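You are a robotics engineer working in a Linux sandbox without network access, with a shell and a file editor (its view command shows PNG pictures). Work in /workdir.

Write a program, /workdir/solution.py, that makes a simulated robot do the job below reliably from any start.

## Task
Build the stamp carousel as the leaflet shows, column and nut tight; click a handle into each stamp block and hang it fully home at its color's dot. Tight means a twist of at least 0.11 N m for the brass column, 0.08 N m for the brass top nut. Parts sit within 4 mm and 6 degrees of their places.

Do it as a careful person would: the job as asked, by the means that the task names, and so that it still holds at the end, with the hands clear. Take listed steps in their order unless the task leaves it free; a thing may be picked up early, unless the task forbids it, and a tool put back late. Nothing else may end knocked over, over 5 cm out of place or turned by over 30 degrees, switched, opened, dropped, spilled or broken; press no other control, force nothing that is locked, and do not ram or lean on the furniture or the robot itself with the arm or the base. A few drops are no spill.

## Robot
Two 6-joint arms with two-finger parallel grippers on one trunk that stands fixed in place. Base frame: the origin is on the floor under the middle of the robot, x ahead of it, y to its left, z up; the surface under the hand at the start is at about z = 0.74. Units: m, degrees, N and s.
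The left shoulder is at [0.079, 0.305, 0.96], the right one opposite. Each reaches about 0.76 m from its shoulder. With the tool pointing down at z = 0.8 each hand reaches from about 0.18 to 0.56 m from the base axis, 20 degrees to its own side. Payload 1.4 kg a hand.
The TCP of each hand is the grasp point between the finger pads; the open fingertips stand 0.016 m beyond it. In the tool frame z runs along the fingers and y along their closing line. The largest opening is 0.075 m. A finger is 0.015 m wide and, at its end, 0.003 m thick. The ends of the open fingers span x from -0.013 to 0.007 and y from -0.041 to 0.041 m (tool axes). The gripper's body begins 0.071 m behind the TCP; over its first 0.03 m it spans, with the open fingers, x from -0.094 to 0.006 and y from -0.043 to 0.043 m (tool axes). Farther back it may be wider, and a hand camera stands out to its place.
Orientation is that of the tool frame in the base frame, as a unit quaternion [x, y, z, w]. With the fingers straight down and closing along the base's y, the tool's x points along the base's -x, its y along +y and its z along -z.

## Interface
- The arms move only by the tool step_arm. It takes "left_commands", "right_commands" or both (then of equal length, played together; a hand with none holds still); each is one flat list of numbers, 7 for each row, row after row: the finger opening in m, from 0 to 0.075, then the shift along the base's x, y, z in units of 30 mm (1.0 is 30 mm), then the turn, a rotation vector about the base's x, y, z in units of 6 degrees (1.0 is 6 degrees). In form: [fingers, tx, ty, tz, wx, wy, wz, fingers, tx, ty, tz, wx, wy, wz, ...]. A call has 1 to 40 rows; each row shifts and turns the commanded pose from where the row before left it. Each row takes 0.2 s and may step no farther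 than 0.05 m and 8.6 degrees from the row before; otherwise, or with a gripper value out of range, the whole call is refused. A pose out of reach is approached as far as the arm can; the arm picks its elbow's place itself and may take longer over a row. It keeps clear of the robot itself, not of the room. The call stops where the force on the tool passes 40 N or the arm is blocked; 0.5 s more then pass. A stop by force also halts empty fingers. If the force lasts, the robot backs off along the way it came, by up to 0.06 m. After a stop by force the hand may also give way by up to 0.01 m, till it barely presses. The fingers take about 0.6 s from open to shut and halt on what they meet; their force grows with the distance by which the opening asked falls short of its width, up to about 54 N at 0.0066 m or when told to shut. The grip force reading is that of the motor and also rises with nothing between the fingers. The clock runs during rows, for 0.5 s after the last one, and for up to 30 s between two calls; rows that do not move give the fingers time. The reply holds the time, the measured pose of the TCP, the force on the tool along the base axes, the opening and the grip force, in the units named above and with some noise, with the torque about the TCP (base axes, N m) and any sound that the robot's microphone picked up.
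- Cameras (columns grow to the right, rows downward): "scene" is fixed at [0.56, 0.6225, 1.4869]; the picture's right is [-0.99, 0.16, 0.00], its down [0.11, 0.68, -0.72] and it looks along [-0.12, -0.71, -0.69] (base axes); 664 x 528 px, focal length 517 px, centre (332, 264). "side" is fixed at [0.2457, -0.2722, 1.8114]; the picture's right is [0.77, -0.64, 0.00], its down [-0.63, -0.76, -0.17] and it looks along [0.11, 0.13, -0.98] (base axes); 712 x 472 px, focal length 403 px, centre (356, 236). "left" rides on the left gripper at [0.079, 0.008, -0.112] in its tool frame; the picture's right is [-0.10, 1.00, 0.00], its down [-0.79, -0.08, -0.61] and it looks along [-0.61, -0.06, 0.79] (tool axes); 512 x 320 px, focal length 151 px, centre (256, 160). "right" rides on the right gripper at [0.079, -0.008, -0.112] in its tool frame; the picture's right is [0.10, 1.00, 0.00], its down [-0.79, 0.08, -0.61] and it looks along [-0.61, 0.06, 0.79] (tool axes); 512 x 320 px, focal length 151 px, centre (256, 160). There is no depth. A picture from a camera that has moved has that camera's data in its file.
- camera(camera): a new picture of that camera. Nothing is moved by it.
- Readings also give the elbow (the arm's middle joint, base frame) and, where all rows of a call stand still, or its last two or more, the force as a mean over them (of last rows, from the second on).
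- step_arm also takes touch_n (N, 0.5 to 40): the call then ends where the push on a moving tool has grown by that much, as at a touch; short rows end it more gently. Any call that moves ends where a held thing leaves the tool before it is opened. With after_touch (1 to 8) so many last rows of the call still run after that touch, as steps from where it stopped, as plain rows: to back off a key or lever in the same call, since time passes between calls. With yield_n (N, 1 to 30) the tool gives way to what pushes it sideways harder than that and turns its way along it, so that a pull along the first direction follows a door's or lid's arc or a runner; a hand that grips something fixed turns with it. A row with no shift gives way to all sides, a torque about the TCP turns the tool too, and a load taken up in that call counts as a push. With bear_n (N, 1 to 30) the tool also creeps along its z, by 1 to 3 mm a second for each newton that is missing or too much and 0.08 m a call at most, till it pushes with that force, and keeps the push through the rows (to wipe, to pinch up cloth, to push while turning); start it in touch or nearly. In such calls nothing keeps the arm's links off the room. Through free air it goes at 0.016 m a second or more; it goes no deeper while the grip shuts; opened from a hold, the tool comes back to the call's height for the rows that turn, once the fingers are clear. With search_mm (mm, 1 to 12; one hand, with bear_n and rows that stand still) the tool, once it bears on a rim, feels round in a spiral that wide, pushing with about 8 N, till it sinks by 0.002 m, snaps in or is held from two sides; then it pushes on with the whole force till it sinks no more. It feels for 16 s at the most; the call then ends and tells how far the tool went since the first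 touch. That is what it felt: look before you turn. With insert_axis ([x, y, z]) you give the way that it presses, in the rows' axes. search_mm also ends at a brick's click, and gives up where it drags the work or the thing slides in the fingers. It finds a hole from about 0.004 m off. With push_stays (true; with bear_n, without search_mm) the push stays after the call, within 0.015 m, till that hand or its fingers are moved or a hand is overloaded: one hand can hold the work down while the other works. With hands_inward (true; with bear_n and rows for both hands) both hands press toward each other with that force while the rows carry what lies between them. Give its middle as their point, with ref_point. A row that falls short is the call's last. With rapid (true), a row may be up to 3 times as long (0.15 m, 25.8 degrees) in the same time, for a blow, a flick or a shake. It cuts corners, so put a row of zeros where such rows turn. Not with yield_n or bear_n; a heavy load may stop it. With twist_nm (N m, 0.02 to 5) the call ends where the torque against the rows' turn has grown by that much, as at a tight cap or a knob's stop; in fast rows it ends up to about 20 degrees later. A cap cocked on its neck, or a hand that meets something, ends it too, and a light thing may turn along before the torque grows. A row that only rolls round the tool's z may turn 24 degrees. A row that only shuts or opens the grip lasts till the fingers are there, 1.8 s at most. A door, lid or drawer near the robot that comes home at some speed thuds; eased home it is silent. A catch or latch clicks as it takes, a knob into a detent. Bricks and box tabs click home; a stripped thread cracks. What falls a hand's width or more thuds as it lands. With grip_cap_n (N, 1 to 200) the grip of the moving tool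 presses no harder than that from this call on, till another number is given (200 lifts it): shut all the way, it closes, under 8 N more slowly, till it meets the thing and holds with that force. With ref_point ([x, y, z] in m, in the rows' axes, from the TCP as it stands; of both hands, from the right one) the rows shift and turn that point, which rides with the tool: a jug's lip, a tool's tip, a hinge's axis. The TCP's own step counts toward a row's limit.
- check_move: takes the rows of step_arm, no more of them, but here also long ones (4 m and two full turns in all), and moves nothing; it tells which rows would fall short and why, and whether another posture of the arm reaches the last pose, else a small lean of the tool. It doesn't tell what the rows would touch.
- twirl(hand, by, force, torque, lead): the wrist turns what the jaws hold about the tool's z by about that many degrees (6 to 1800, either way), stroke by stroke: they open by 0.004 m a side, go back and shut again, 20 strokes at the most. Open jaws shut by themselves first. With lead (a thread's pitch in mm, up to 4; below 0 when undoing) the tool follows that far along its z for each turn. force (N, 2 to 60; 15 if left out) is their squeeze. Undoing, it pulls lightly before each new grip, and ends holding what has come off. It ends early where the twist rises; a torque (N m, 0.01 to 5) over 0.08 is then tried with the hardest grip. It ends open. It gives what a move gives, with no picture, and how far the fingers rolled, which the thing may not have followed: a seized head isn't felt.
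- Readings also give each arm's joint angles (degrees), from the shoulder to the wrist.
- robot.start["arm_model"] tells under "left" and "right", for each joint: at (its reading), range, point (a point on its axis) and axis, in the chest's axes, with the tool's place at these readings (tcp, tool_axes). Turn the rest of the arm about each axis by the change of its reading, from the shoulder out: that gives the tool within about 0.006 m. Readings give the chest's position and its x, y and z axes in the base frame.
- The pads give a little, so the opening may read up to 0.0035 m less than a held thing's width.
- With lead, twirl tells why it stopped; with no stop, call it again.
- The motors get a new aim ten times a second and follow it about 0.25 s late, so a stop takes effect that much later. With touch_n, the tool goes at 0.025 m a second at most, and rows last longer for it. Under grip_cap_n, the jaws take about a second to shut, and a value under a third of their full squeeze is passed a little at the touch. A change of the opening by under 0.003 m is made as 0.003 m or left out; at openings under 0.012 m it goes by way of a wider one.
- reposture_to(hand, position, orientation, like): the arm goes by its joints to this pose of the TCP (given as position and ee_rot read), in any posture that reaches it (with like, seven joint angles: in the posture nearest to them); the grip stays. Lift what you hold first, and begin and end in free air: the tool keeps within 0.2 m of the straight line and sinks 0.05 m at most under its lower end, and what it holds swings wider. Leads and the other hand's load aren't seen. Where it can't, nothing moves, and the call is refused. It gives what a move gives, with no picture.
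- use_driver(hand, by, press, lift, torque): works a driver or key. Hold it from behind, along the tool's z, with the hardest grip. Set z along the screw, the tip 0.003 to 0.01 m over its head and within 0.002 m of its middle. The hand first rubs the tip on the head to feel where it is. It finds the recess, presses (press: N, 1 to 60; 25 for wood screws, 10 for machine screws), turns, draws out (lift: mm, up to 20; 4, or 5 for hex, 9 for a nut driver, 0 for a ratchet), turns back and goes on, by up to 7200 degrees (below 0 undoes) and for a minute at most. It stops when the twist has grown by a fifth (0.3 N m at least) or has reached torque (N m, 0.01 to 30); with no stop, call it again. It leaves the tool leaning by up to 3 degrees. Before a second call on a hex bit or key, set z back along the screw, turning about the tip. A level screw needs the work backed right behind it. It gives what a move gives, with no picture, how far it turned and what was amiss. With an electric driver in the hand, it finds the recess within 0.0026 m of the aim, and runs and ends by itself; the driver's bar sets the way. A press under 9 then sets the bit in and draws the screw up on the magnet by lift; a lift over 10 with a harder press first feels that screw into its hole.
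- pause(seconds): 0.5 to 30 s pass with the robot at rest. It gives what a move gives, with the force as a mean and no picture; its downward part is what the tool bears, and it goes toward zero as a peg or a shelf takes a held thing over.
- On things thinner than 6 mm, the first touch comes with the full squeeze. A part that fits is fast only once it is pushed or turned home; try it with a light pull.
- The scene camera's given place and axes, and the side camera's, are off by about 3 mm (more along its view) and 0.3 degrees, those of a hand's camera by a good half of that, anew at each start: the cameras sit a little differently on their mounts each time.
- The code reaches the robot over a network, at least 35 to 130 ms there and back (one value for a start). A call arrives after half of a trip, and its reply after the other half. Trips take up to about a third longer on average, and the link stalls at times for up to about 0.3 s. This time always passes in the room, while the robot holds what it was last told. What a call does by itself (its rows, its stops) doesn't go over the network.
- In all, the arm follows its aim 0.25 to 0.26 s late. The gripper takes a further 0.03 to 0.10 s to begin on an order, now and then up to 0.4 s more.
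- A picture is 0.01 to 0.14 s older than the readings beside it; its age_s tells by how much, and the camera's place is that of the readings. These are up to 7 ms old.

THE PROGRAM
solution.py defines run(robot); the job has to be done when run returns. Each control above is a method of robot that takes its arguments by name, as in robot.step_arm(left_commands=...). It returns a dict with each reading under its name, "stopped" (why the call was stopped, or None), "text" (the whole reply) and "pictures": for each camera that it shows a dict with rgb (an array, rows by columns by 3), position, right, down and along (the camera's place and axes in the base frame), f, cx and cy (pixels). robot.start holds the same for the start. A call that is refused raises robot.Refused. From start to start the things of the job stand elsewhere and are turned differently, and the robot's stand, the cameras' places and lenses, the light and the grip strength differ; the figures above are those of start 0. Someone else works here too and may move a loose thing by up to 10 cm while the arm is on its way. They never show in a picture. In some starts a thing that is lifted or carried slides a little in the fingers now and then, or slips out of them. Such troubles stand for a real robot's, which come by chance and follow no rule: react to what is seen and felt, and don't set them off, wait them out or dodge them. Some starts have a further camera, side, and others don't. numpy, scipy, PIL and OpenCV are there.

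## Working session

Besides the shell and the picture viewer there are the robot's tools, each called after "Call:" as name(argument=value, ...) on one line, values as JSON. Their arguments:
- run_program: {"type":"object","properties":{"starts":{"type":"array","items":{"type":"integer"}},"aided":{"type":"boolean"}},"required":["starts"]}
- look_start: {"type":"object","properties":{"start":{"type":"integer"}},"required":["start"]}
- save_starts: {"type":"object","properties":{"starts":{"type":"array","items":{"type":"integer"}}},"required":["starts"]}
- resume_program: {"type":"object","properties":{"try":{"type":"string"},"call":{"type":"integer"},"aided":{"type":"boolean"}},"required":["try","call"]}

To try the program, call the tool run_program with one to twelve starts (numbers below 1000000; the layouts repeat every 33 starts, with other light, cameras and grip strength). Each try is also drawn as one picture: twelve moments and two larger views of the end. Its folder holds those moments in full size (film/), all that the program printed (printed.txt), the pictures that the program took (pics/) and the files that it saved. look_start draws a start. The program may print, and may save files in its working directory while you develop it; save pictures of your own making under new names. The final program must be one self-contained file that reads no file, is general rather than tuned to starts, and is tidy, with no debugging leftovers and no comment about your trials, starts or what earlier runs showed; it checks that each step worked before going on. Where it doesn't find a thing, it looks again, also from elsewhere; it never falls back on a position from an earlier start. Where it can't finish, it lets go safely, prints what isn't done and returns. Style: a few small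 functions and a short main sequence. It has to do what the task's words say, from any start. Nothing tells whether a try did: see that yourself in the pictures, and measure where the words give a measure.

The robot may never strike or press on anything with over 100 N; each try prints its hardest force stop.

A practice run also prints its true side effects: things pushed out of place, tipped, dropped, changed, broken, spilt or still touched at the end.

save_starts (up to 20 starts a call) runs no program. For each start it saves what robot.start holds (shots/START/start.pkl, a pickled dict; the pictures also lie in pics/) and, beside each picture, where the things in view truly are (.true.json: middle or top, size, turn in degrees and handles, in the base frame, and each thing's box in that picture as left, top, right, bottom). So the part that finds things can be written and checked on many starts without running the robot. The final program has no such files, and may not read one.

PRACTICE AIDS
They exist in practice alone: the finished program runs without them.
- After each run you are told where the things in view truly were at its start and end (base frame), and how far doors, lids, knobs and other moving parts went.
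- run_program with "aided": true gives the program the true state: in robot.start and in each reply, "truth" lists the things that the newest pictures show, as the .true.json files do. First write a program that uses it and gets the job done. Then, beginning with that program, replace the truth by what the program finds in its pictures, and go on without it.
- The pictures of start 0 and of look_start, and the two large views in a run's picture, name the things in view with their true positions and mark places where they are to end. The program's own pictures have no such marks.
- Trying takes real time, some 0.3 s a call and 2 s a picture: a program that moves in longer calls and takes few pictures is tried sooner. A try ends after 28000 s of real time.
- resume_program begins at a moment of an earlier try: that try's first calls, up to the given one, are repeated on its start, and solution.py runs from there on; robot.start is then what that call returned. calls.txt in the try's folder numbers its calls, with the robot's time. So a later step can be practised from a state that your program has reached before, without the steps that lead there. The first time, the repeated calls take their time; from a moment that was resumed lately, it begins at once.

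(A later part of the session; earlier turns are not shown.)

```bash
cd /workdir && wc -l src/*.py && cat src/70_skills.py
```

```text
  206 src/00_geometry.py
  240 src/10_calibration.py
  205 src/20_arm.py
  201 src/30_shapes.py
  178 src/40_vision.py
  123 src/50_table.py
  197 src/60_plan.py
  360 src/70_skills.py
  197 src/80_job.py
   55 src/85_main.py
 1962 total


# ---------------------------------------------------------------- looking at parts

OUTLOOKS = [([0.31, 0.30, 0.91], (0, 15, 0)), ([0.50, 0.33, 0.90], (35, 22, 0)),
            ([0.50, 0.08, 0.90], (-15, 28, -25)), ([0.33, 0.05, 0.90], (-70, 10, -40))]       # for the left hand
SHADED = {'yellow': 'brass', 'brass': 'walnut'}     # what a material may pass for in the shade of a hand


def look_round(arm, stray):
    """Pictures of the table from several sides, each from up to so far off the usual place."""
    views = []
    for place, (yaw, lean, toward) in OUTLOOKS:
        tool = frame(np.multiply(place, [1, arm.sign, 1]), attitude(yaw * arm.sign, lean, toward * arm.sign))
        q = arm.joints(tool) + stray * RANDOM.uniform(-1, 1, 6) * [1, 0, 0, 0, 1, 3]
        free = [q for q in [raised(arm, q, up) for up in (0, 5, 10, 20)] if path_clearance(arm, [q], obstacles(arm)) > 0.03]
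        if free:
            travel(arm, arm.pose(free[0]))
            views.append(arm.look())
    swing_over(arm, arm.joints(arm.home))
    return views


def look_everywhere(rig):
    """Pictures of the table from all cameras.  The first ones fix the frame that all is measured in."""
    first = rig.table is None
    park(rig)
    if first:
        rig.scene()
    views = [view for arm in rig.arms for view in look_round(arm, 0.0 if first else 0.15)]
    if first:
        rig.calibration.freeze(views)
    return views + [rig.scene()]


def survey(rig):
    """Looks over the table, and searches for the parts that are not where they were."""
    first, views = rig.table is None, look_everywhere(rig)
    rig.table = rig.table or Table(views)
    for part in [part for part in rig.parts if not part.built and not part.holder]:
        if part.missed or not measured(rig, part, views, 0.5):
            rig.parts.remove(part)
    for view, part in product(views, rig.parts):
        blot(view, view.clear, part)
    for least, kind in product((0.5, 0.3), SHAPES):
        if missing(rig, kind):
            search(rig, kind, views, least)
    if first:
        rig.table.note_clutter(rig.parts)


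def the(rig, kind):
    if not parts(rig, kind):
        raise Trouble(f'the {kind} is not to be seen')
    return parts(rig, kind)[0]


def freedom_of(part):
    """The likely errors of a part's pose, as shifts and turns about its middle."""
    if not part.holder:
        return np.diag([0.003, 0.003, 0.0002, 0, 0, 0.15]) if part.built else resting(part.shape)
    tool, play = part.holder.pose(), [[0.04], [0.05], [0.04]] if part.kind == 'handle' else [[0.008], [0.035], [0.008]]
    shifts, turns = tool[:3, :3].T * [[0.002], [0.001], [0.0012]], tool[:3, :3].T * play
    return np.block([[shifts, 0 * shifts], [np.cross(turns, part.middle - carry(tool, PAD[None])), turns]])


def measured(rig, part, views, least=0.25):
    """Fits a part's pose to new pictures; tells whether they bear it out.  All that is built moves with what carries it."""
    before, others, shape = part.pose, [other for other in rig.parts if other is not part], part.shape
    for view in views if shape.material == 'yellow' or shape.material == 'brass' and part.holder else []:
        view.shares[shape.material] = cv2.add(view.shares[shape.material], view.shares[SHADED[shape.material]])
    masked, turned = sights(views, sample(part), others), before @ ROLLS
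    start = turned[agreement(shape, turned, masked).argmax()] if shape.dots and part.built else before
    pose, part.score = fit(shape, start, masked, freedom_of(part))
    if norm(spot(pose) - spot(start)) > 0.002:
        pose, part.score = fit(shape, pose, masked, freedom_of(part))
    leap = max(norm(spot(pose, end) - spot(before, end)) for end in (0, shape.height)) > 0.003
    if part.holder and leap and part.score < agreement(shape, before[None], masked)[0] + 0.05:
        return False
    if part.score > least:
        part.pose = pose
        for other in others if part.sure else []:
            if other.built:
                other.pose = pose @ inverse(before) @ other.pose
    return part.score > least


def measure(rig, part, views):
    """Corrects a part's pose by close pictures.  What a hand holds is known by feel to be there."""
    large = part.shape.radius > 0.05 and not part.built
    if not measured(rig, part, views, 0.3 if large else 0.13) and not part.holder:
        raise Trouble(f'the {part.kind} is not where it should be')


# ---------------------------------------------------------------- taking parts up and putting them down

WEIGHT = {'foot': 11.5, 'column': 2.1, 'wheel': 1.0, 'nut': 0.8}


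def park(rig):
    for arm in sorted(rig.arms, key=lambda arm: bool(arm.load)):
        if not arm.parked():
            swing_over(arm, arm.joints(arm.home))


def reach(arm, tool, within=0.001, tip=PAD, step=0.01):
    """Moves straight to a pose and makes sure that the pads, or the tip of an upright load, are there."""
    arm.line(tool, step)
    if not arm.settle(tool, within, tip, axis(tool) if tip is PAD else UP):
        raise Trouble(f'something is in the way of the {arm.name} hand')


def close(arm, width, force=200):
    arm.grip(0, force)
    if not -0.004 < arm.width - width < 0.002:
        raise Trouble(f'the {arm.name} hand missed its hold')


def grasp(arm, part, hold, tool, looks=True):
    """Closes the hand on a part, measuring it twice on the way."""
    mount, arm.hold, arm.opening = inverse(tool) @ part.pose, hold, hold.opening
    travel(arm, tool @ BACK)
    part.missed = True
    for share, within in ((0.5, 0.003), (0, 0.001)):
        if looks:
            measure(arm.rig, part, [eye.look() for eye in (arm, part.holder) if eye])
        reach(arm, part.pose @ inverse(mount) @ frame(spot(BACK) * share), within, step=0.007)
    close(arm, hold.width, hold.force)
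    part.pass_to(arm)
    part.missed = False
    across, lengthwise = spot(part.mount, hold.height) * [0, 1, 0], axis(part.mount)
    part.mount = nudged(part.mount, np.r_[-across, rotvec(swing(lengthwise, lengthwise * [1, 0, 1]))], hold.height)


def back_off(arm, way):
    """Moves the hand along a way, as far as the arm allows."""
    poses = [frame(way * share) @ arm.pose() for share in (1, 0.7, 0.4)]
    for pose in [pose for pose in poses if arm.room(pose) > -3][:1]:
        arm.line(pose, 0.01)


def withdraw(arm):
    """Opens the hand and draws it back along its fingers."""
    arm.press(0 * UP)
    if arm.load:
        arm.load.pass_to(None)
    arm.grip(max(arm.hold.opening, arm.opening))
    back_off(arm, -0.05 * axis(arm.pose()))


def bear(arm):
    """Lets the hand exert just the force that carries its load."""
    arm.press(UP * WEIGHT.get(arm.load and arm.load.kind, 0.0))


def lift(arm):
    lifted = frame(LIFT) @ arm.pose()
    bear(arm)
    arm.line(lifted, 0.008)
    measured(arm.rig, arm.load, [arm.look()])


def pick(arm, part, hold):
    grasp(arm, part, hold, tool_for(arm, part, hold.mount, hold.opening, where(part)))
    lift(arm)


def hand_over(part, hold):
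    giver = part.holder
    gives, takes = meeting(part, hold)
    travel(giver, gives)
    grasp(giver.other, part, hold, giver.pose() @ inverse(gives) @ takes)
    withdraw(giver)
    bear(part.holder)
    back_off(part.holder, -0.05 * axis(part.holder.pose()))


def take(part, steps):
    """Follows a route; returns the arm that then holds the part."""
    if not steps:
        raise Trouble(f'no hand can take the {part.kind} where it belongs')
    pick(steps[0][0], part, steps[0][1])
    if steps[1:]:
        hand_over(part, steps[1][1])
    return part.holder


def ease(arm, goal):
    """What it costs to have the held part at a goal."""
    suits = arm in (goal.arms or arm.rig.arms) and abs(arm.hold.tilt) <= goal.tilt
    return best_tool(arm, arm.load.mount, arm.hold.opening, goal, others_than(arm.rig, arm.load))[0] if suits else np.inf


def empty_hands(rig):
    for arm in rig.arms:
        if arm.load:
            put(arm, free_places(rig, arm.load, partial(remoteness, [arm])))


def fetch(rig, part, goal):
    """Gets a part into a hand that can bring it to a goal, if need be by way of a handier place."""
    if part.holder and ease(part.holder, goal) < 9:
        return part.holder
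    empty_hands(rig)
    cost, steps = route(rig, part, goal)
    if cost > 9:
        detours = [detour(rig, part, goal, arms) for arms in (rig.arms, [rig.left], [rig.right])]
        total, first_steps, nearer = min(detours, key=lambda entry: entry[0])
        if total < cost or first_steps and not steps:
            put(take(part, first_steps), nearer)
            steps = route(rig, part, goal)[1]
    return take(part, steps)


def bring(arm, goal):
    """Carries the held part to where its way to the goal begins; returns the part's pose at the goal."""
    part = arm.load
    tool = tool_for(arm, part, part.mount, arm.hold.opening, goal)
    travel(arm, frame(goal.way) @ tool)
    return tool @ part.mount


def put(arm, goal):
    """Sets the held part down on the table; from a little above it if the fingertips would get there first."""
    part, over = arm.load, UP * (0.0 if ease(arm, goal) < 15 else 0.006)
    pose = bring(arm, Goal(frame(over) @ goal.poses, costs=goal.costs))
    measured(arm.rig, part, [arm.look()])
    reach(arm, frame(UP * 0.006) @ pose @ inverse(part.mount), 0.003)
    arm.line(frame(-UP * 0.001) @ pose @ inverse(part.mount), 0.003)
    shift = (part.middle - spot(pose, part.shape.middle)) * [1, 1, 0]
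    withdraw(arm)
    part.pose = frame(shift - over) @ pose
    if not part.missed:
        measure(arm.rig, part, [arm.look()])


def move(rig, part, goal):
    put(fetch(rig, part, goal), goal)


# ---------------------------------------------------------------- fitting parts together

TIGHT = 0.2     # N m on the wrist at rest, well over its friction and over what is asked for
OFFSETS = np.array([[x, y, 0] for x, y in product(np.linspace(-0.006, 0.006, 31), repeat=2)])


def on_top(part, height, **demands):
    """The goal of standing on a part's axis."""
    return Goal(frame(spot(part.pose, height)) @ ROLLS, UP * 0.025, **demands)


def peck(arm, tool, carrying, above):
    """Sets the held part down from so far above a pose of the hand, and presses lightly."""
    if norm(arm.push - carrying):
        arm.follow(arm.straight(frame(UP * 0.002) @ arm.pose()), carrying)
        arm.line(frame(UP * (spot(tool) - spot(arm.pose()) + above)) @ arm.pose(), 0.004)
    reach(arm, frame(UP * above) @ tool, above / 5, spot(arm.load.mount), 0.004)
    arm.line(frame(-UP * 0.002) @ tool, 0.002)
    arm.press(carrying - 4.5 * UP)


def likeliest(landings, sunk, expected):
    """The offset at which a part most likely goes in, after it did or did not at others."""
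    near = lambda points: np.exp(-(norm((OFFSETS[:, None] - points)[..., :2]) / 0.0012) ** 4)
    prior = (1 + (norm(OFFSETS - expected) / 0.003) ** 2) ** -3
    return OFFSETS[(near(OFFSETS) @ (prior * np.where(sunk, near(landings) + 0.003, 1 - 0.9 * near(landings)).prod(1))).argmax()]


def seat(arm, base, height, depth):
    """Sets the held part on the peg or hole of a base: feels the rim beside it, then tries round about until it sinks in."""
    part, carrying = arm.load, arm.push
    axes = bring(arm, on_top(base, height))[:3, :3]
    back_off(arm, -0.015 * unit(arm.pose()[:3, 0] * [1, 1, 0]))      # out of the camera's sight of the base
    view = arm.look()
    measure(arm.rig, part, [view])
    if part.kind != 'wheel':        # it hides what it goes on
        measure(arm.rig, base, [view])
    hole, part.missed = spot(base.pose, height), True
    tool, sight = frame(hole, axes) @ inverse(part.mount), (hole - view.eye) / (hole - view.eye)[2]
    peck(arm, frame(unit(np.cross(UP, sight)) * (depth + 0.003)) @ tool, carrying, 0.011)
    landings, drift = (spot(part.pose) - hole)[None], 0 * UP
    note('   rim ', mm(landings[-1]), arm.force)
    if landings[0, 2] < -0.007:
        raise Trouble(f'the {part.kind} does not meet the {base.kind}')
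    for _ in range(14):
        rim = landings[:, 2].max()
        offset = likeliest(landings, landings[:, 2] < rim - 0.55 * depth, rim * (sight - UP))   # errors lie along the sight
        peck(arm, frame(offset - drift + UP * rim) @ tool, carrying, 0.0035)
        landings = np.vstack([landings, spot(part.pose) - hole])
        drift = drift + (landings[-1] - offset) * [1, 1, 0] / len(landings)
        note('   peck', mm(offset), mm(landings[-1]), arm.force)
        if landings[-1, 2] < rim - 0.55 * depth:
            part.missed = False
            return
    raise Trouble(f'the {part.kind} does not go in')


def upright(centre, yaws):
    """Poses of a hand that points straight down with its pads at a point."""
    return frame(centre) @ spin(yaws) @ frame(-DOWN @ PAD, DOWN)


def roll(arm, start, centre, degrees, **options):
    """Turns the hand from a pose round the vertical through a point; returns why it stopped short."""
    turns = spin(degrees * eased(int(abs(degrees) / 8) + 4))
    return arm.play(arm.rows([arm.joints(tool) for tool in frame(centre) @ turns @ frame(-centre) @ start]), **options)


def stroke_ends(arm, centre):
    """The yaws between which an upright hand can turn clockwise round a point."""
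    yaws = bearing(centre - arm.chain.root) + np.arange(110, -111, -5)
    free = yaws[arm.room(upright(centre, yaws)) > 3]
    if len(free) < 12:
        raise Trouble(f'the {arm.name} hand has no room to turn')
    return free[0], free[-1]


def yaw_of(arm):
    ahead = bearing(spot(arm.pose()) - arm.chain.root)
    return ahead + (bearing(-arm.pose()[:3, 0]) - ahead + 180) % 360 - 180


def stroke(arm, centre, first, last):
    """Grips what stands at a centre and turns it clockwise; tells whether it was tight from the outset."""
    reach(arm, upright(centre, first), 0.0015)
    close(arm, 0.0255)
    roll(arm, upright(centre, first), centre, -10)
    tight = arm.torque[2] > TIGHT
    show(arm, 'test')
    if not tight:
        roll(arm, upright(centre, first - 10), centre, last - first + 10, twist_nm=0.3)
        show(arm, 'stroke')
    arm.grip(0.05)
    return tight


def tighten(arm, part, base, home, grip, turns):
    """Screws a seated part down by about so many turns to its home height on a base, gripping it at a height."""
    rig, centre = arm.rig, spot(base.pose, home + grip)
    first, last = stroke_ends(arm, centre)
    part.built = True
    if arm.load:
        part.turned = max(yaw_of(arm) - last, 0)
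        roll(arm, arm.pose(), centre, -part.turned)
        withdraw(arm)
    part.pose, arm.opening = frame(spot(base.pose, home + 0.004)), 0.05
    travel(arm, upright(centre, yaw_of(arm).clip(last, first)) @ frame(spot(BACK) * 0.7))
    measure(rig, base, [arm.look()])
    tight = False
    while not tight and part.turned < 360 * (turns + 4):
        centre = spot(base.pose, home + grip + 0.005 * max(1 - part.turned / 360 / turns, 0))
        roll(arm, upright(at_height(centre, spot(arm.pose(), PAD[2])[2]), yaw_of(arm)), centre, first - yaw_of(arm))
        tight = stroke(arm, centre, first, last) and part.turned > 180 * turns
        part.turned += max(first - yaw_of(arm), 30)
    withdraw(arm)
    part.pose = frame(spot(base.pose, home))
    if not tight:
        raise Trouble(f'the {part.kind} does not get tight')
    part.sure = True
    measured(rig, base, [arm.look()])
```

```bash
cd /workdir && cat src/80_job.py src/85_main.py && cat dev/e17.py dev/harness.py dev/trace.py
```

```text
# ---------------------------------------------------------------- the job

HOME = 0.055        # from the wheel's axis to a stamp that is home in its slot
SITE_ROOM = 0.125       # kept clear round the carousel's axis


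def choose_site(rig):
    """The arm that is to turn the screws, and a place for the carousel where it can do that from straight above."""
    foot = the(rig, 'foot')
    places = np.vstack([spot(foot.pose), GRID[::2, ::2].reshape(-1, 3)])
    edge, gap = on_map(rig.table.edge, places, 0.0), rig.table.gap(places)
    costs = 40 * np.maximum(0.11 - edge, 0) + 30 * np.maximum(0.2 - gap, 0) + 99 * ((edge < 0.07) | (gap < 0.08))
    costs[0] -= 2
    for part in rig.parts:
        if part is not foot:
            costs += (norm((places - part.middle)[:, :2]) < SITE_ROOM) * (1 if 'block' in part.kind else 3)
    spans = np.array([norm((places - arm.chain.root)[:, :2]) for arm in rig.arms])
    costs = costs + ((spans - 0.38) / 0.04) ** 2 + 99 * (spans > 0.425) + ((spans[::-1] - 0.56) / 0.04) ** 2
    side, index = np.unravel_index(costs.argmin(), costs.shape)
    return rig.arms[side], at_height(places[index], TABLE)


def stand_foot(rig):
    rig.builder, rig.site = choose_site(rig)
    foot = the(rig, 'foot')
    for part in rig.parts:
        if part is not foot and norm((part.middle - rig.site)[:2]) < SITE_ROOM:
            move(rig, part, free_places(rig, part, partial(remoteness, [rig.builder] if 'block' in part.kind else rig.arms)))
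    if norm((foot.middle - rig.site)[:2]) > 0.005:
        move(rig, foot, Goal(frame(rig.site) @ ROLLS))
    foot.pose, foot.built, foot.sure = frame(at_height(foot.middle, TABLE)), True, True


def screw_on(rig, kind, base, top, sink, home, grip, turns):
    """Sets a part on the thread that ends at a height over a base, and tightens it."""
    part = the(rig, kind)
    if not part.built:
        seat(fetch(rig, part, on_top(base, top, arms=[rig.builder], tilt=0)), base, top, sink)
    tighten(rig.builder, part, base, home, grip, turns)


def fit_column(rig):
    screw_on(rig, 'column', the(rig, 'foot'), top=0.03, sink=0.005, home=0.02, grip=0.083, turns=4)


def wheel_is_down(rig, views):
    wheel, home = the(rig, 'wheel'), spot(the(rig, 'column').pose, 0.085)
    wheel.pose = frame(home) @ spin(bearing(wheel.pose[:3, 0]))
    return measured(rig, wheel, views, 0.3) and norm(spot(wheel.pose) - home) < 0.006


def fit_wheel(rig):
    """Threads the wheel on the spindle's tip, from where it slides down once it is let go."""
    wheel, column = the(rig, 'wheel'), the(rig, 'column')
    if not wheel.built:
        arm = fetch(rig, wheel, on_top(column, 0.117, tilt=35))
        seat(arm, column, 0.117, 0.008)
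        wheel.built = True
        withdraw(arm)
        wheel.sure = wheel_is_down(rig, [arm.look()])
    wheel.sure = wheel.built = wheel.sure or wheel_is_down(rig, look_everywhere(rig))
    if not wheel.sure:
        wheel.pose = frame(spot(column.pose, 0.108), wheel.pose[:3, :3])
        raise Trouble('the wheel does not slide down')


def fit_nut(rig):
    screw_on(rig, 'nut', the(rig, 'wheel'), top=0.0325, sink=0.003, home=0.0235, grip=0.0125, turns=6)


def join(rig, block, handle):
    """Lets go of a handle that has clicked into a block, and notes that the two have become a stamp."""
    stamp = Part(block.kind.replace('block', 'stamp'), frame(at_height((block.middle + spot(handle.pose)) / 2, TABLE)))
    arm = handle.holder
    handle.pass_to(None)
    rig.parts = [part for part in rig.parts if part not in (block, handle)] + [stamp]
    rig.stock.remove('handle')
    rig.stock[rig.stock.index(block.kind)] = stamp.kind
    withdraw(arm)


def easiest_handle(rig, goal):
    """The cost of bringing a handle to a goal, and that handle."""
    costs = [(ease(handle.holder, goal) - 9 if handle.holder else route(rig, handle, goal)[0], handle)
             for handle in parts(rig, 'handle') or [the(rig, 'handle')]]
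    return min(costs, key=lambda entry: entry[0])


def click_handle(colour, rig):
    block = the(rig, f'{colour} block')
    socket = lambda: on_top(block, 0.021, tilt=10)
    cost, handle = easiest_handle(rig, socket())
    remote = min(remoteness([arm], block.middle) for arm in rig.arms) > 2
    if remote or cost > 8 or block.holder or angle(axis(block.pose), UP) > 20:
        move(rig, block, free_places(rig, block, partial(remoteness, rig.arms)))
        cost, handle = easiest_handle(rig, socket())
    arm, rig.heard = fetch(rig, handle, socket()), ''
    seat(arm, block, 0.021, 0.0075)
    for force in (20, 28):
        arm.press(-force * UP)
        show(arm, 'pressed')
        if 'snap' in rig.heard:
            return join(rig, block, handle)
    handle.missed = True
    raise Trouble(f'the handle does not click into the {colour} block')


def slot(wheel, colour, radius, over=0.0):
    """Where a stamp's bottom is in or before its slot, with its knob so far over the wheel."""
    return carry(wheel.pose, [level(SLOT[colour]) * radius + UP * (over - 0.0465)])[0]


def slot_goal(wheel, colour):
    return Goal(frame(slot(wheel, colour, HOME, 0.005)) @ ROLLS, slot(wheel, colour, HOME + 0.05) - slot(wheel, colour, HOME))


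def line_up(stamp, wheel, colour):
    """Brings the held stamp upright to the mouth of its slot."""
    arm = stamp.holder
    for radius in (0.09, 0.078):
        views = [arm.look(), arm.rig.scene()]
        measure(arm.rig, stamp, views)
        measure(arm.rig, wheel, views)
        axes = swing(axis(stamp.pose), UP) @ stamp.pose[:3, :3]
        reach(arm, frame(slot(wheel, colour, radius, 0.007), axes) @ inverse(stamp.mount), 0.0012, spot(stamp.mount, 0.04))


def slide_in(stamp, place):
    """Pushes the held stamp to the end of its slot and lowers it; draws it out again if it catches on the way."""
    arm, inward, stamp.built = stamp.holder, unit(place(0) - place(1)), True
    arm.line(frame(place(HOME - 0.001, 0.006) - spot(stamp.pose)) @ arm.pose(), 0.003)
    arm.press(3 * inward)
    show(arm, 'down r %.1f' % (1000 * (place(0) - spot(stamp.pose, 0.04)) @ inward))
    if (place(HOME) - spot(stamp.pose, 0.04)) @ inward < 0.005:
        arm.line(frame(UP * (place(HOME, 0.001) - spot(stamp.pose))) @ arm.pose(), 0.002)
    else:
        arm.press(0 * UP)
        reach(arm, frame(place(0.095, 0.007) - spot(stamp.pose)) @ arm.pose(), 0.003, step=0.004)
        stamp.built = False


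def retake(rig, stamp):
    """Takes hold of a stamp that hangs in its slot."""
    hanging, choice = Goal(stamp.pose @ ROLLS, UP * 0.005), [hold for hold in holds(stamp.kind) if hold.height > 0.05]
    (_, hold), arm = min(((best_hold(arm, stamp, [hanging], choice, 30), arm) for arm in rig.arms), key=lambda entry: entry[0][0])
    if not hold:
        raise Trouble(f'no hand can take the {stamp.kind}')
    grasp(arm, stamp, hold, tool_for(arm, stamp, hold.mount, hold.opening, hanging), looks=False)


def check_hanging(rig, stamp, colour, views):
    """Sees by its knob whether a stamp is home, and whether it hangs in the wheel at all."""
    wheel = the(rig, 'wheel')
    home = slot(wheel, colour, HOME)
    knob = Part('knob', frame(home))
    masked = sights(views, sample(knob), [part for part in rig.parts if part not in (stamp, wheel)])
    places = frame([slot(wheel, colour, radius) for radius in np.arange(HOME, 0.075, 0.002)])
    start = places[agreement(knob.shape, places, masked).argmax()]
    stamp.pose, score = fit(knob.shape, start, masked, np.diag([0.002, 0.002, 0.0002, 0, 0, 0])[:3])
    stamp.built, stamp.sure = score > 0.2, score > 0.2 and norm((spot(stamp.pose) - home)[:2]) < 0.0035
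    note('   hanging', colour, '%.2f' % score, mm(spot(stamp.pose) - home), 'r %.1f' % (1000 * norm((stamp.middle - wheel.middle)[:2])))


def hang_stamp(colour, rig):
    stamp, wheel = the(rig, f'{colour} stamp'), the(rig, 'wheel')
    if stamp.built:
        retake(rig, stamp)
    else:
        bring(fetch(rig, stamp, slot_goal(wheel, colour)), slot_goal(wheel, colour))
    arm = stamp.holder
    for _ in range(4):
        if not stamp.built:
            line_up(stamp, wheel, colour)
        slide_in(stamp, partial(slot, wheel, colour))
        if stamp.built:
            break
    else:
        raise Trouble(f'the {colour} stamp catches in its slot')
    withdraw(arm)
    views = [arm.look(), rig.scene()]
    measure(rig, wheel, views)
    check_hanging(rig, stamp, colour, views)
    if not stamp.sure:
        raise Trouble(f'the {colour} stamp is not home')


def check_stamps(rig):
    """Looks at the finished carousel, and hangs again what is not home."""
    views = look_everywhere(rig)
    measure(rig, the(rig, 'wheel'), views)
    for colour in COLOURS:
        check_hanging(rig, the(rig, f'{colour} stamp'), colour, views)
    for colour in COLOURS:
        if not the(rig, f'{colour} stamp').sure:
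            hang_stamp(colour, rig)


# ---------------------------------------------------------------- the main sequence

def free_hands(rig):
    """After a mishap: eases off, gives up what is built in or lost, draws the hands back, and puts down what did not fit."""
    for arm in rig.arms:
        arm.mishaps.append(arm.pose())
        if arm.load and (arm.load.built or abs(arm.width - arm.hold.width + 0.001) > 0.006):
            arm.load.pass_to(None)
        bear(arm)
    for arm in sorted(rig.arms, key=lambda arm: bool(arm.load)):
        if arm.load:
            back_off(arm, LIFT)
        elif arm.hold and not arm.parked():
            withdraw(arm)
            swing_over(arm, arm.joints(arm.home))
    if any(part.holder and part.missed for part in rig.parts):
        empty_hands(rig)


def attempt(rig, step):
    """Carries out a step; after a mishap it looks over the table and tries again.  Tells whether it got done."""
    for tries in range(8):
        try:
            if tries:
                free_hands(rig)
                survey(rig)
            step(rig)
            return True
        except Trouble as trouble:
            print('Trouble:', trouble); note('TROUBLE', trouble)
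    return False


def steps():
    yield 'look over the table', survey
    yield 'stand the foot in a free place', stand_foot
    yield 'screw the column on', fit_column
    yield 'put the wheel on', fit_wheel
    yield 'screw the nut on', fit_nut
    for colour in ('orange', 'red', 'purple', 'blue', 'green', 'yellow'):
        yield f'click a handle into the {colour} block', partial(click_handle, colour)
        yield f'hang the {colour} stamp', partial(hang_stamp, colour)
    yield 'check the stamps', check_stamps


def run(robot):
    rig, todo = Rig(robot), list(steps())
    while todo and attempt(rig, todo[0][1]):
        todo.pop(0)
    if todo:
        print('Not done:', '; '.join(name for name, _ in todo))
    for tidy in (free_hands, empty_hands, park) if todo else (park,):
        attempt(rig, tidy)
FAULT=[]
_likeliest=likeliest
def likeliest(*a):
    if FAULT: FAULT.pop(); raise Trouble('(practice: recovery from a failed seat)')
    return _likeliest(*a)
def experiment(robot):
    rig=Rig(Spy(robot)); todo=list(steps()); pick_=int(robot.start['left_position'][1]*1e4)%6
    drill=['red block','red block','blue block','blue block','nut on','column on'][pick_] if DRILL else 'none'
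    for i,(name,step) in enumerate(todo):
        note('=====',name,'call',rig.robot.n,'t',rig.robot.last['time_s'])
        if name.endswith(drill): FAULT.append(1)
        if not attempt(rig,step):
            print('NOT DONE',name)
            for tidy in (free_hands, empty_hands, park): attempt(rig, tidy)
            return
        snap(rig,str(i))
    park(rig); note('END call',rig.robot.n,'t',rig.robot.last['time_s']); print('DONE')
DRILL=True

# ================================================================ development harness
import pickle, time, os, sys, traceback, zlib
np.set_printoptions(precision=4, suppress=True, linewidth=170)
LOG = []
class Spy:
    def __init__(s, robot):
        s.r = robot; s.start = robot.start; s.Refused = robot.Refused; s.last = robot.start; s.n = 0; s.truth = robot.start.get('truth')
        s.file = None if isinstance(robot, Fake) else open('log.pkl', 'wb'); s.keep('start', {}, robot.start)
    def keep(s, *entry):
        if s.file: pickle.dump(entry, s.file); s.file.flush()
    def __getattr__(s, name):
        if name.startswith('_') or name == 'r': raise AttributeError(name)
        def f(**k):
            r = getattr(s.r, name)(**k); s.n += 1
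            if 'left_position' in r: s.last = r
            if r.get('truth'): s.truth = r['truth']
            s.keep(name, k, r); return r
        return f
class Fake:
    Refused = Exception
    def __init__(s, start): s.start = start
def note(*a):
    with open('notes.txt', 'a') as f: print(*a, file=f)
def show(arm, tag=''):
    T = arm.pose(); L = arm.rig.robot.last; h = arm.name
    note(f"#{arm.rig.robot.n} t={L['time_s']:.0f} {tag} {h[0]}", np.round(spot(T)*1000, 1), 'lean %.0f yaw %.0f' % (angle(axis(T), -UP), bearing(-T[:3, 0])), 'F', L[h+'_ft_force'], 'Tz', L[h+'_ft_torque'][2], 'w', L[h+'_grip_width'], (L['stopped'] or '')[:50], arm.rig.heard[-30:])
def truths(rig, name, cams=('scene',)):
    out = []
    for c in cams:
        r = rig.robot.camera(camera=c)
        out += [t for t in r['truth'] if name in t['name'] and t not in out]
    return out
def tshow(rig, name, cams=('scene',)):
    ts = truths(rig, name, cams)
    for t in ts: note('   TRUE', t['name'], t['centre'], 'yaw', t['yaw'], 'tilt', t['tilt'], t['foot_top_z'])
    return ts
def flatten(o, memo):
    """own objects -> plain data"""
    if id(o) in memo: return ('@ref', memo[id(o)])
    if isinstance(o, Spy): return ('@spy',)
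    if isinstance(o, Shape): return ('@shape', [k for k in SHAPES if SHAPES[k] is o][0])
    if type(o).__module__ == __name__ and hasattr(o, '__dict__'):
        k = memo[id(o)] = len(memo)
        return ('@obj', k, type(o).__name__, {a: flatten(v, memo) for a, v in o.__dict__.items()})
    if type(o) in (list, tuple, set): return ('@seq', type(o).__name__, [flatten(v, memo) for v in o])
    if type(o) is dict: return ('@dict', {a: flatten(v, memo) for a, v in o.items()})
    return ('@val', o)
def unflatten(d, memo, spy):
    if d[0] == '@ref': return memo[d[1]]
    if d[0] == '@spy': return spy
    if d[0] == '@shape': return SHAPES[d[1]]
    if d[0] == '@obj':
        o = memo[d[1]] = object.__new__(globals()[d[2]])
        for a, v in d[3].items(): o.__dict__[a] = unflatten(v, memo, spy)
        return o
    if d[0] == '@seq': return {'list': list, 'tuple': tuple, 'set': set}[d[1]](unflatten(v, memo, spy) for v in d[2])
    if d[0] == '@dict': return {a: unflatten(v, memo, spy) for a, v in d[1].items()}
    return d[1]
def checkpoint(rig, name, extra=None):
    open(f'cp_{name}.pkl', 'wb').write(zlib.compress(pickle.dumps((flatten((rig, extra), {}), rig.robot.n, rig.robot.last)), 1)); note('CHECKPOINT', name, 'call', rig.robot.n)
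def restore(robot, path):
    d, n, last = pickle.loads(zlib.decompress(open(path, 'rb').read())); spy = Spy(robot); spy.n = n; spy.last = last
    return unflatten(d, {}, spy)

# ---- tracing
def traced(name, after=None):
    f = globals()[name]
    def g(*a, **k):
        rig = next((x if isinstance(x, Rig) else x.rig if isinstance(x, Arm) else x.holder.rig for x in a if isinstance(x, (Rig, Arm)) or isinstance(x, Part) and x.holder), None)
        t = time.process_time(); head = f"#{rig.robot.n} t={rig.robot.last['time_s']:.0f} {name} " + ' '.join(x.name[0].upper() if isinstance(x, Arm) else x.kind for x in a if isinstance(x, (Arm, Part)))
        if not after: note(head)
        r = f(*a, **k)
        if after: note('  ' + head, after(r, *a, **k), '(%.1fs)' % (time.process_time() - t))
        return r
    globals()[name] = g
def mm(v): return '[' + ' '.join('%.1f' % (x * 1000) for x in v) + ']'
def holdstr(h): return 's%.0f tilt%d at%s o%.0f c%.1f' % (h.height * 1000, h.tilt, mm(spot(h.mount, h.height)[::2]), h.opening * 1000, h.cost)
def nearest_truth(rig, part):
    c = spot(part.pose, part.shape.height / 2); key = part.kind.replace(' block', ' stamp')
    if 'stamp' in part.kind: c = spot(part.pose, 0.0105)
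    ts = [t for t in rig.robot.truth or [] if key in t['name']]
    if not ts: return ''
    t = min(ts, key=lambda t: norm(np.array(t['centre']) - c))
    return 'true-' + mm(c - t['centre']) + ' tilt %.1f/%d' % (angle(axis(part.pose), UP), t['tilt'])
_measured = measured
def measured(rig, part, views, least=0.25):
    t = time.process_time(); before = part.pose; r = _measured(rig, part, views, least); d = part.middle - spot(before, part.shape.middle)
    s = 'sc %.2f d%s r%.1f ' % (part.score, mm(d), np.degrees(norm(rotvec(part.pose @ inverse(before)))))
    if part.holder: s += 'in hand %s a%s ' % (mm(spot(part.mount, part.holder.hold.height)), np.round(axis(part.mount), 2))
    else: s += 'at ' + mm(spot(part.pose)) + ' '
    note(f'  #{rig.robot.n} meas {part.kind}', s + nearest_truth(rig, part), '' if r else 'FAILED'); return r
traced('route', lambda r, *a: 'cost %.1f ' % r[0] + ' | '.join(arm.name[0].upper() + ' ' + holdstr(h) for arm, h in r[1]))
for _n in ('pick', 'hand_over', 'put', 'seat', 'survey', 'move'): traced(_n)
def snap(rig, name):
    checkpoint(rig, name)
def run(robot):
    try: experiment(robot)
    except Exception: traceback.print_exc(limit=-3, file=sys.stdout); note(traceback.format_exc())
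```

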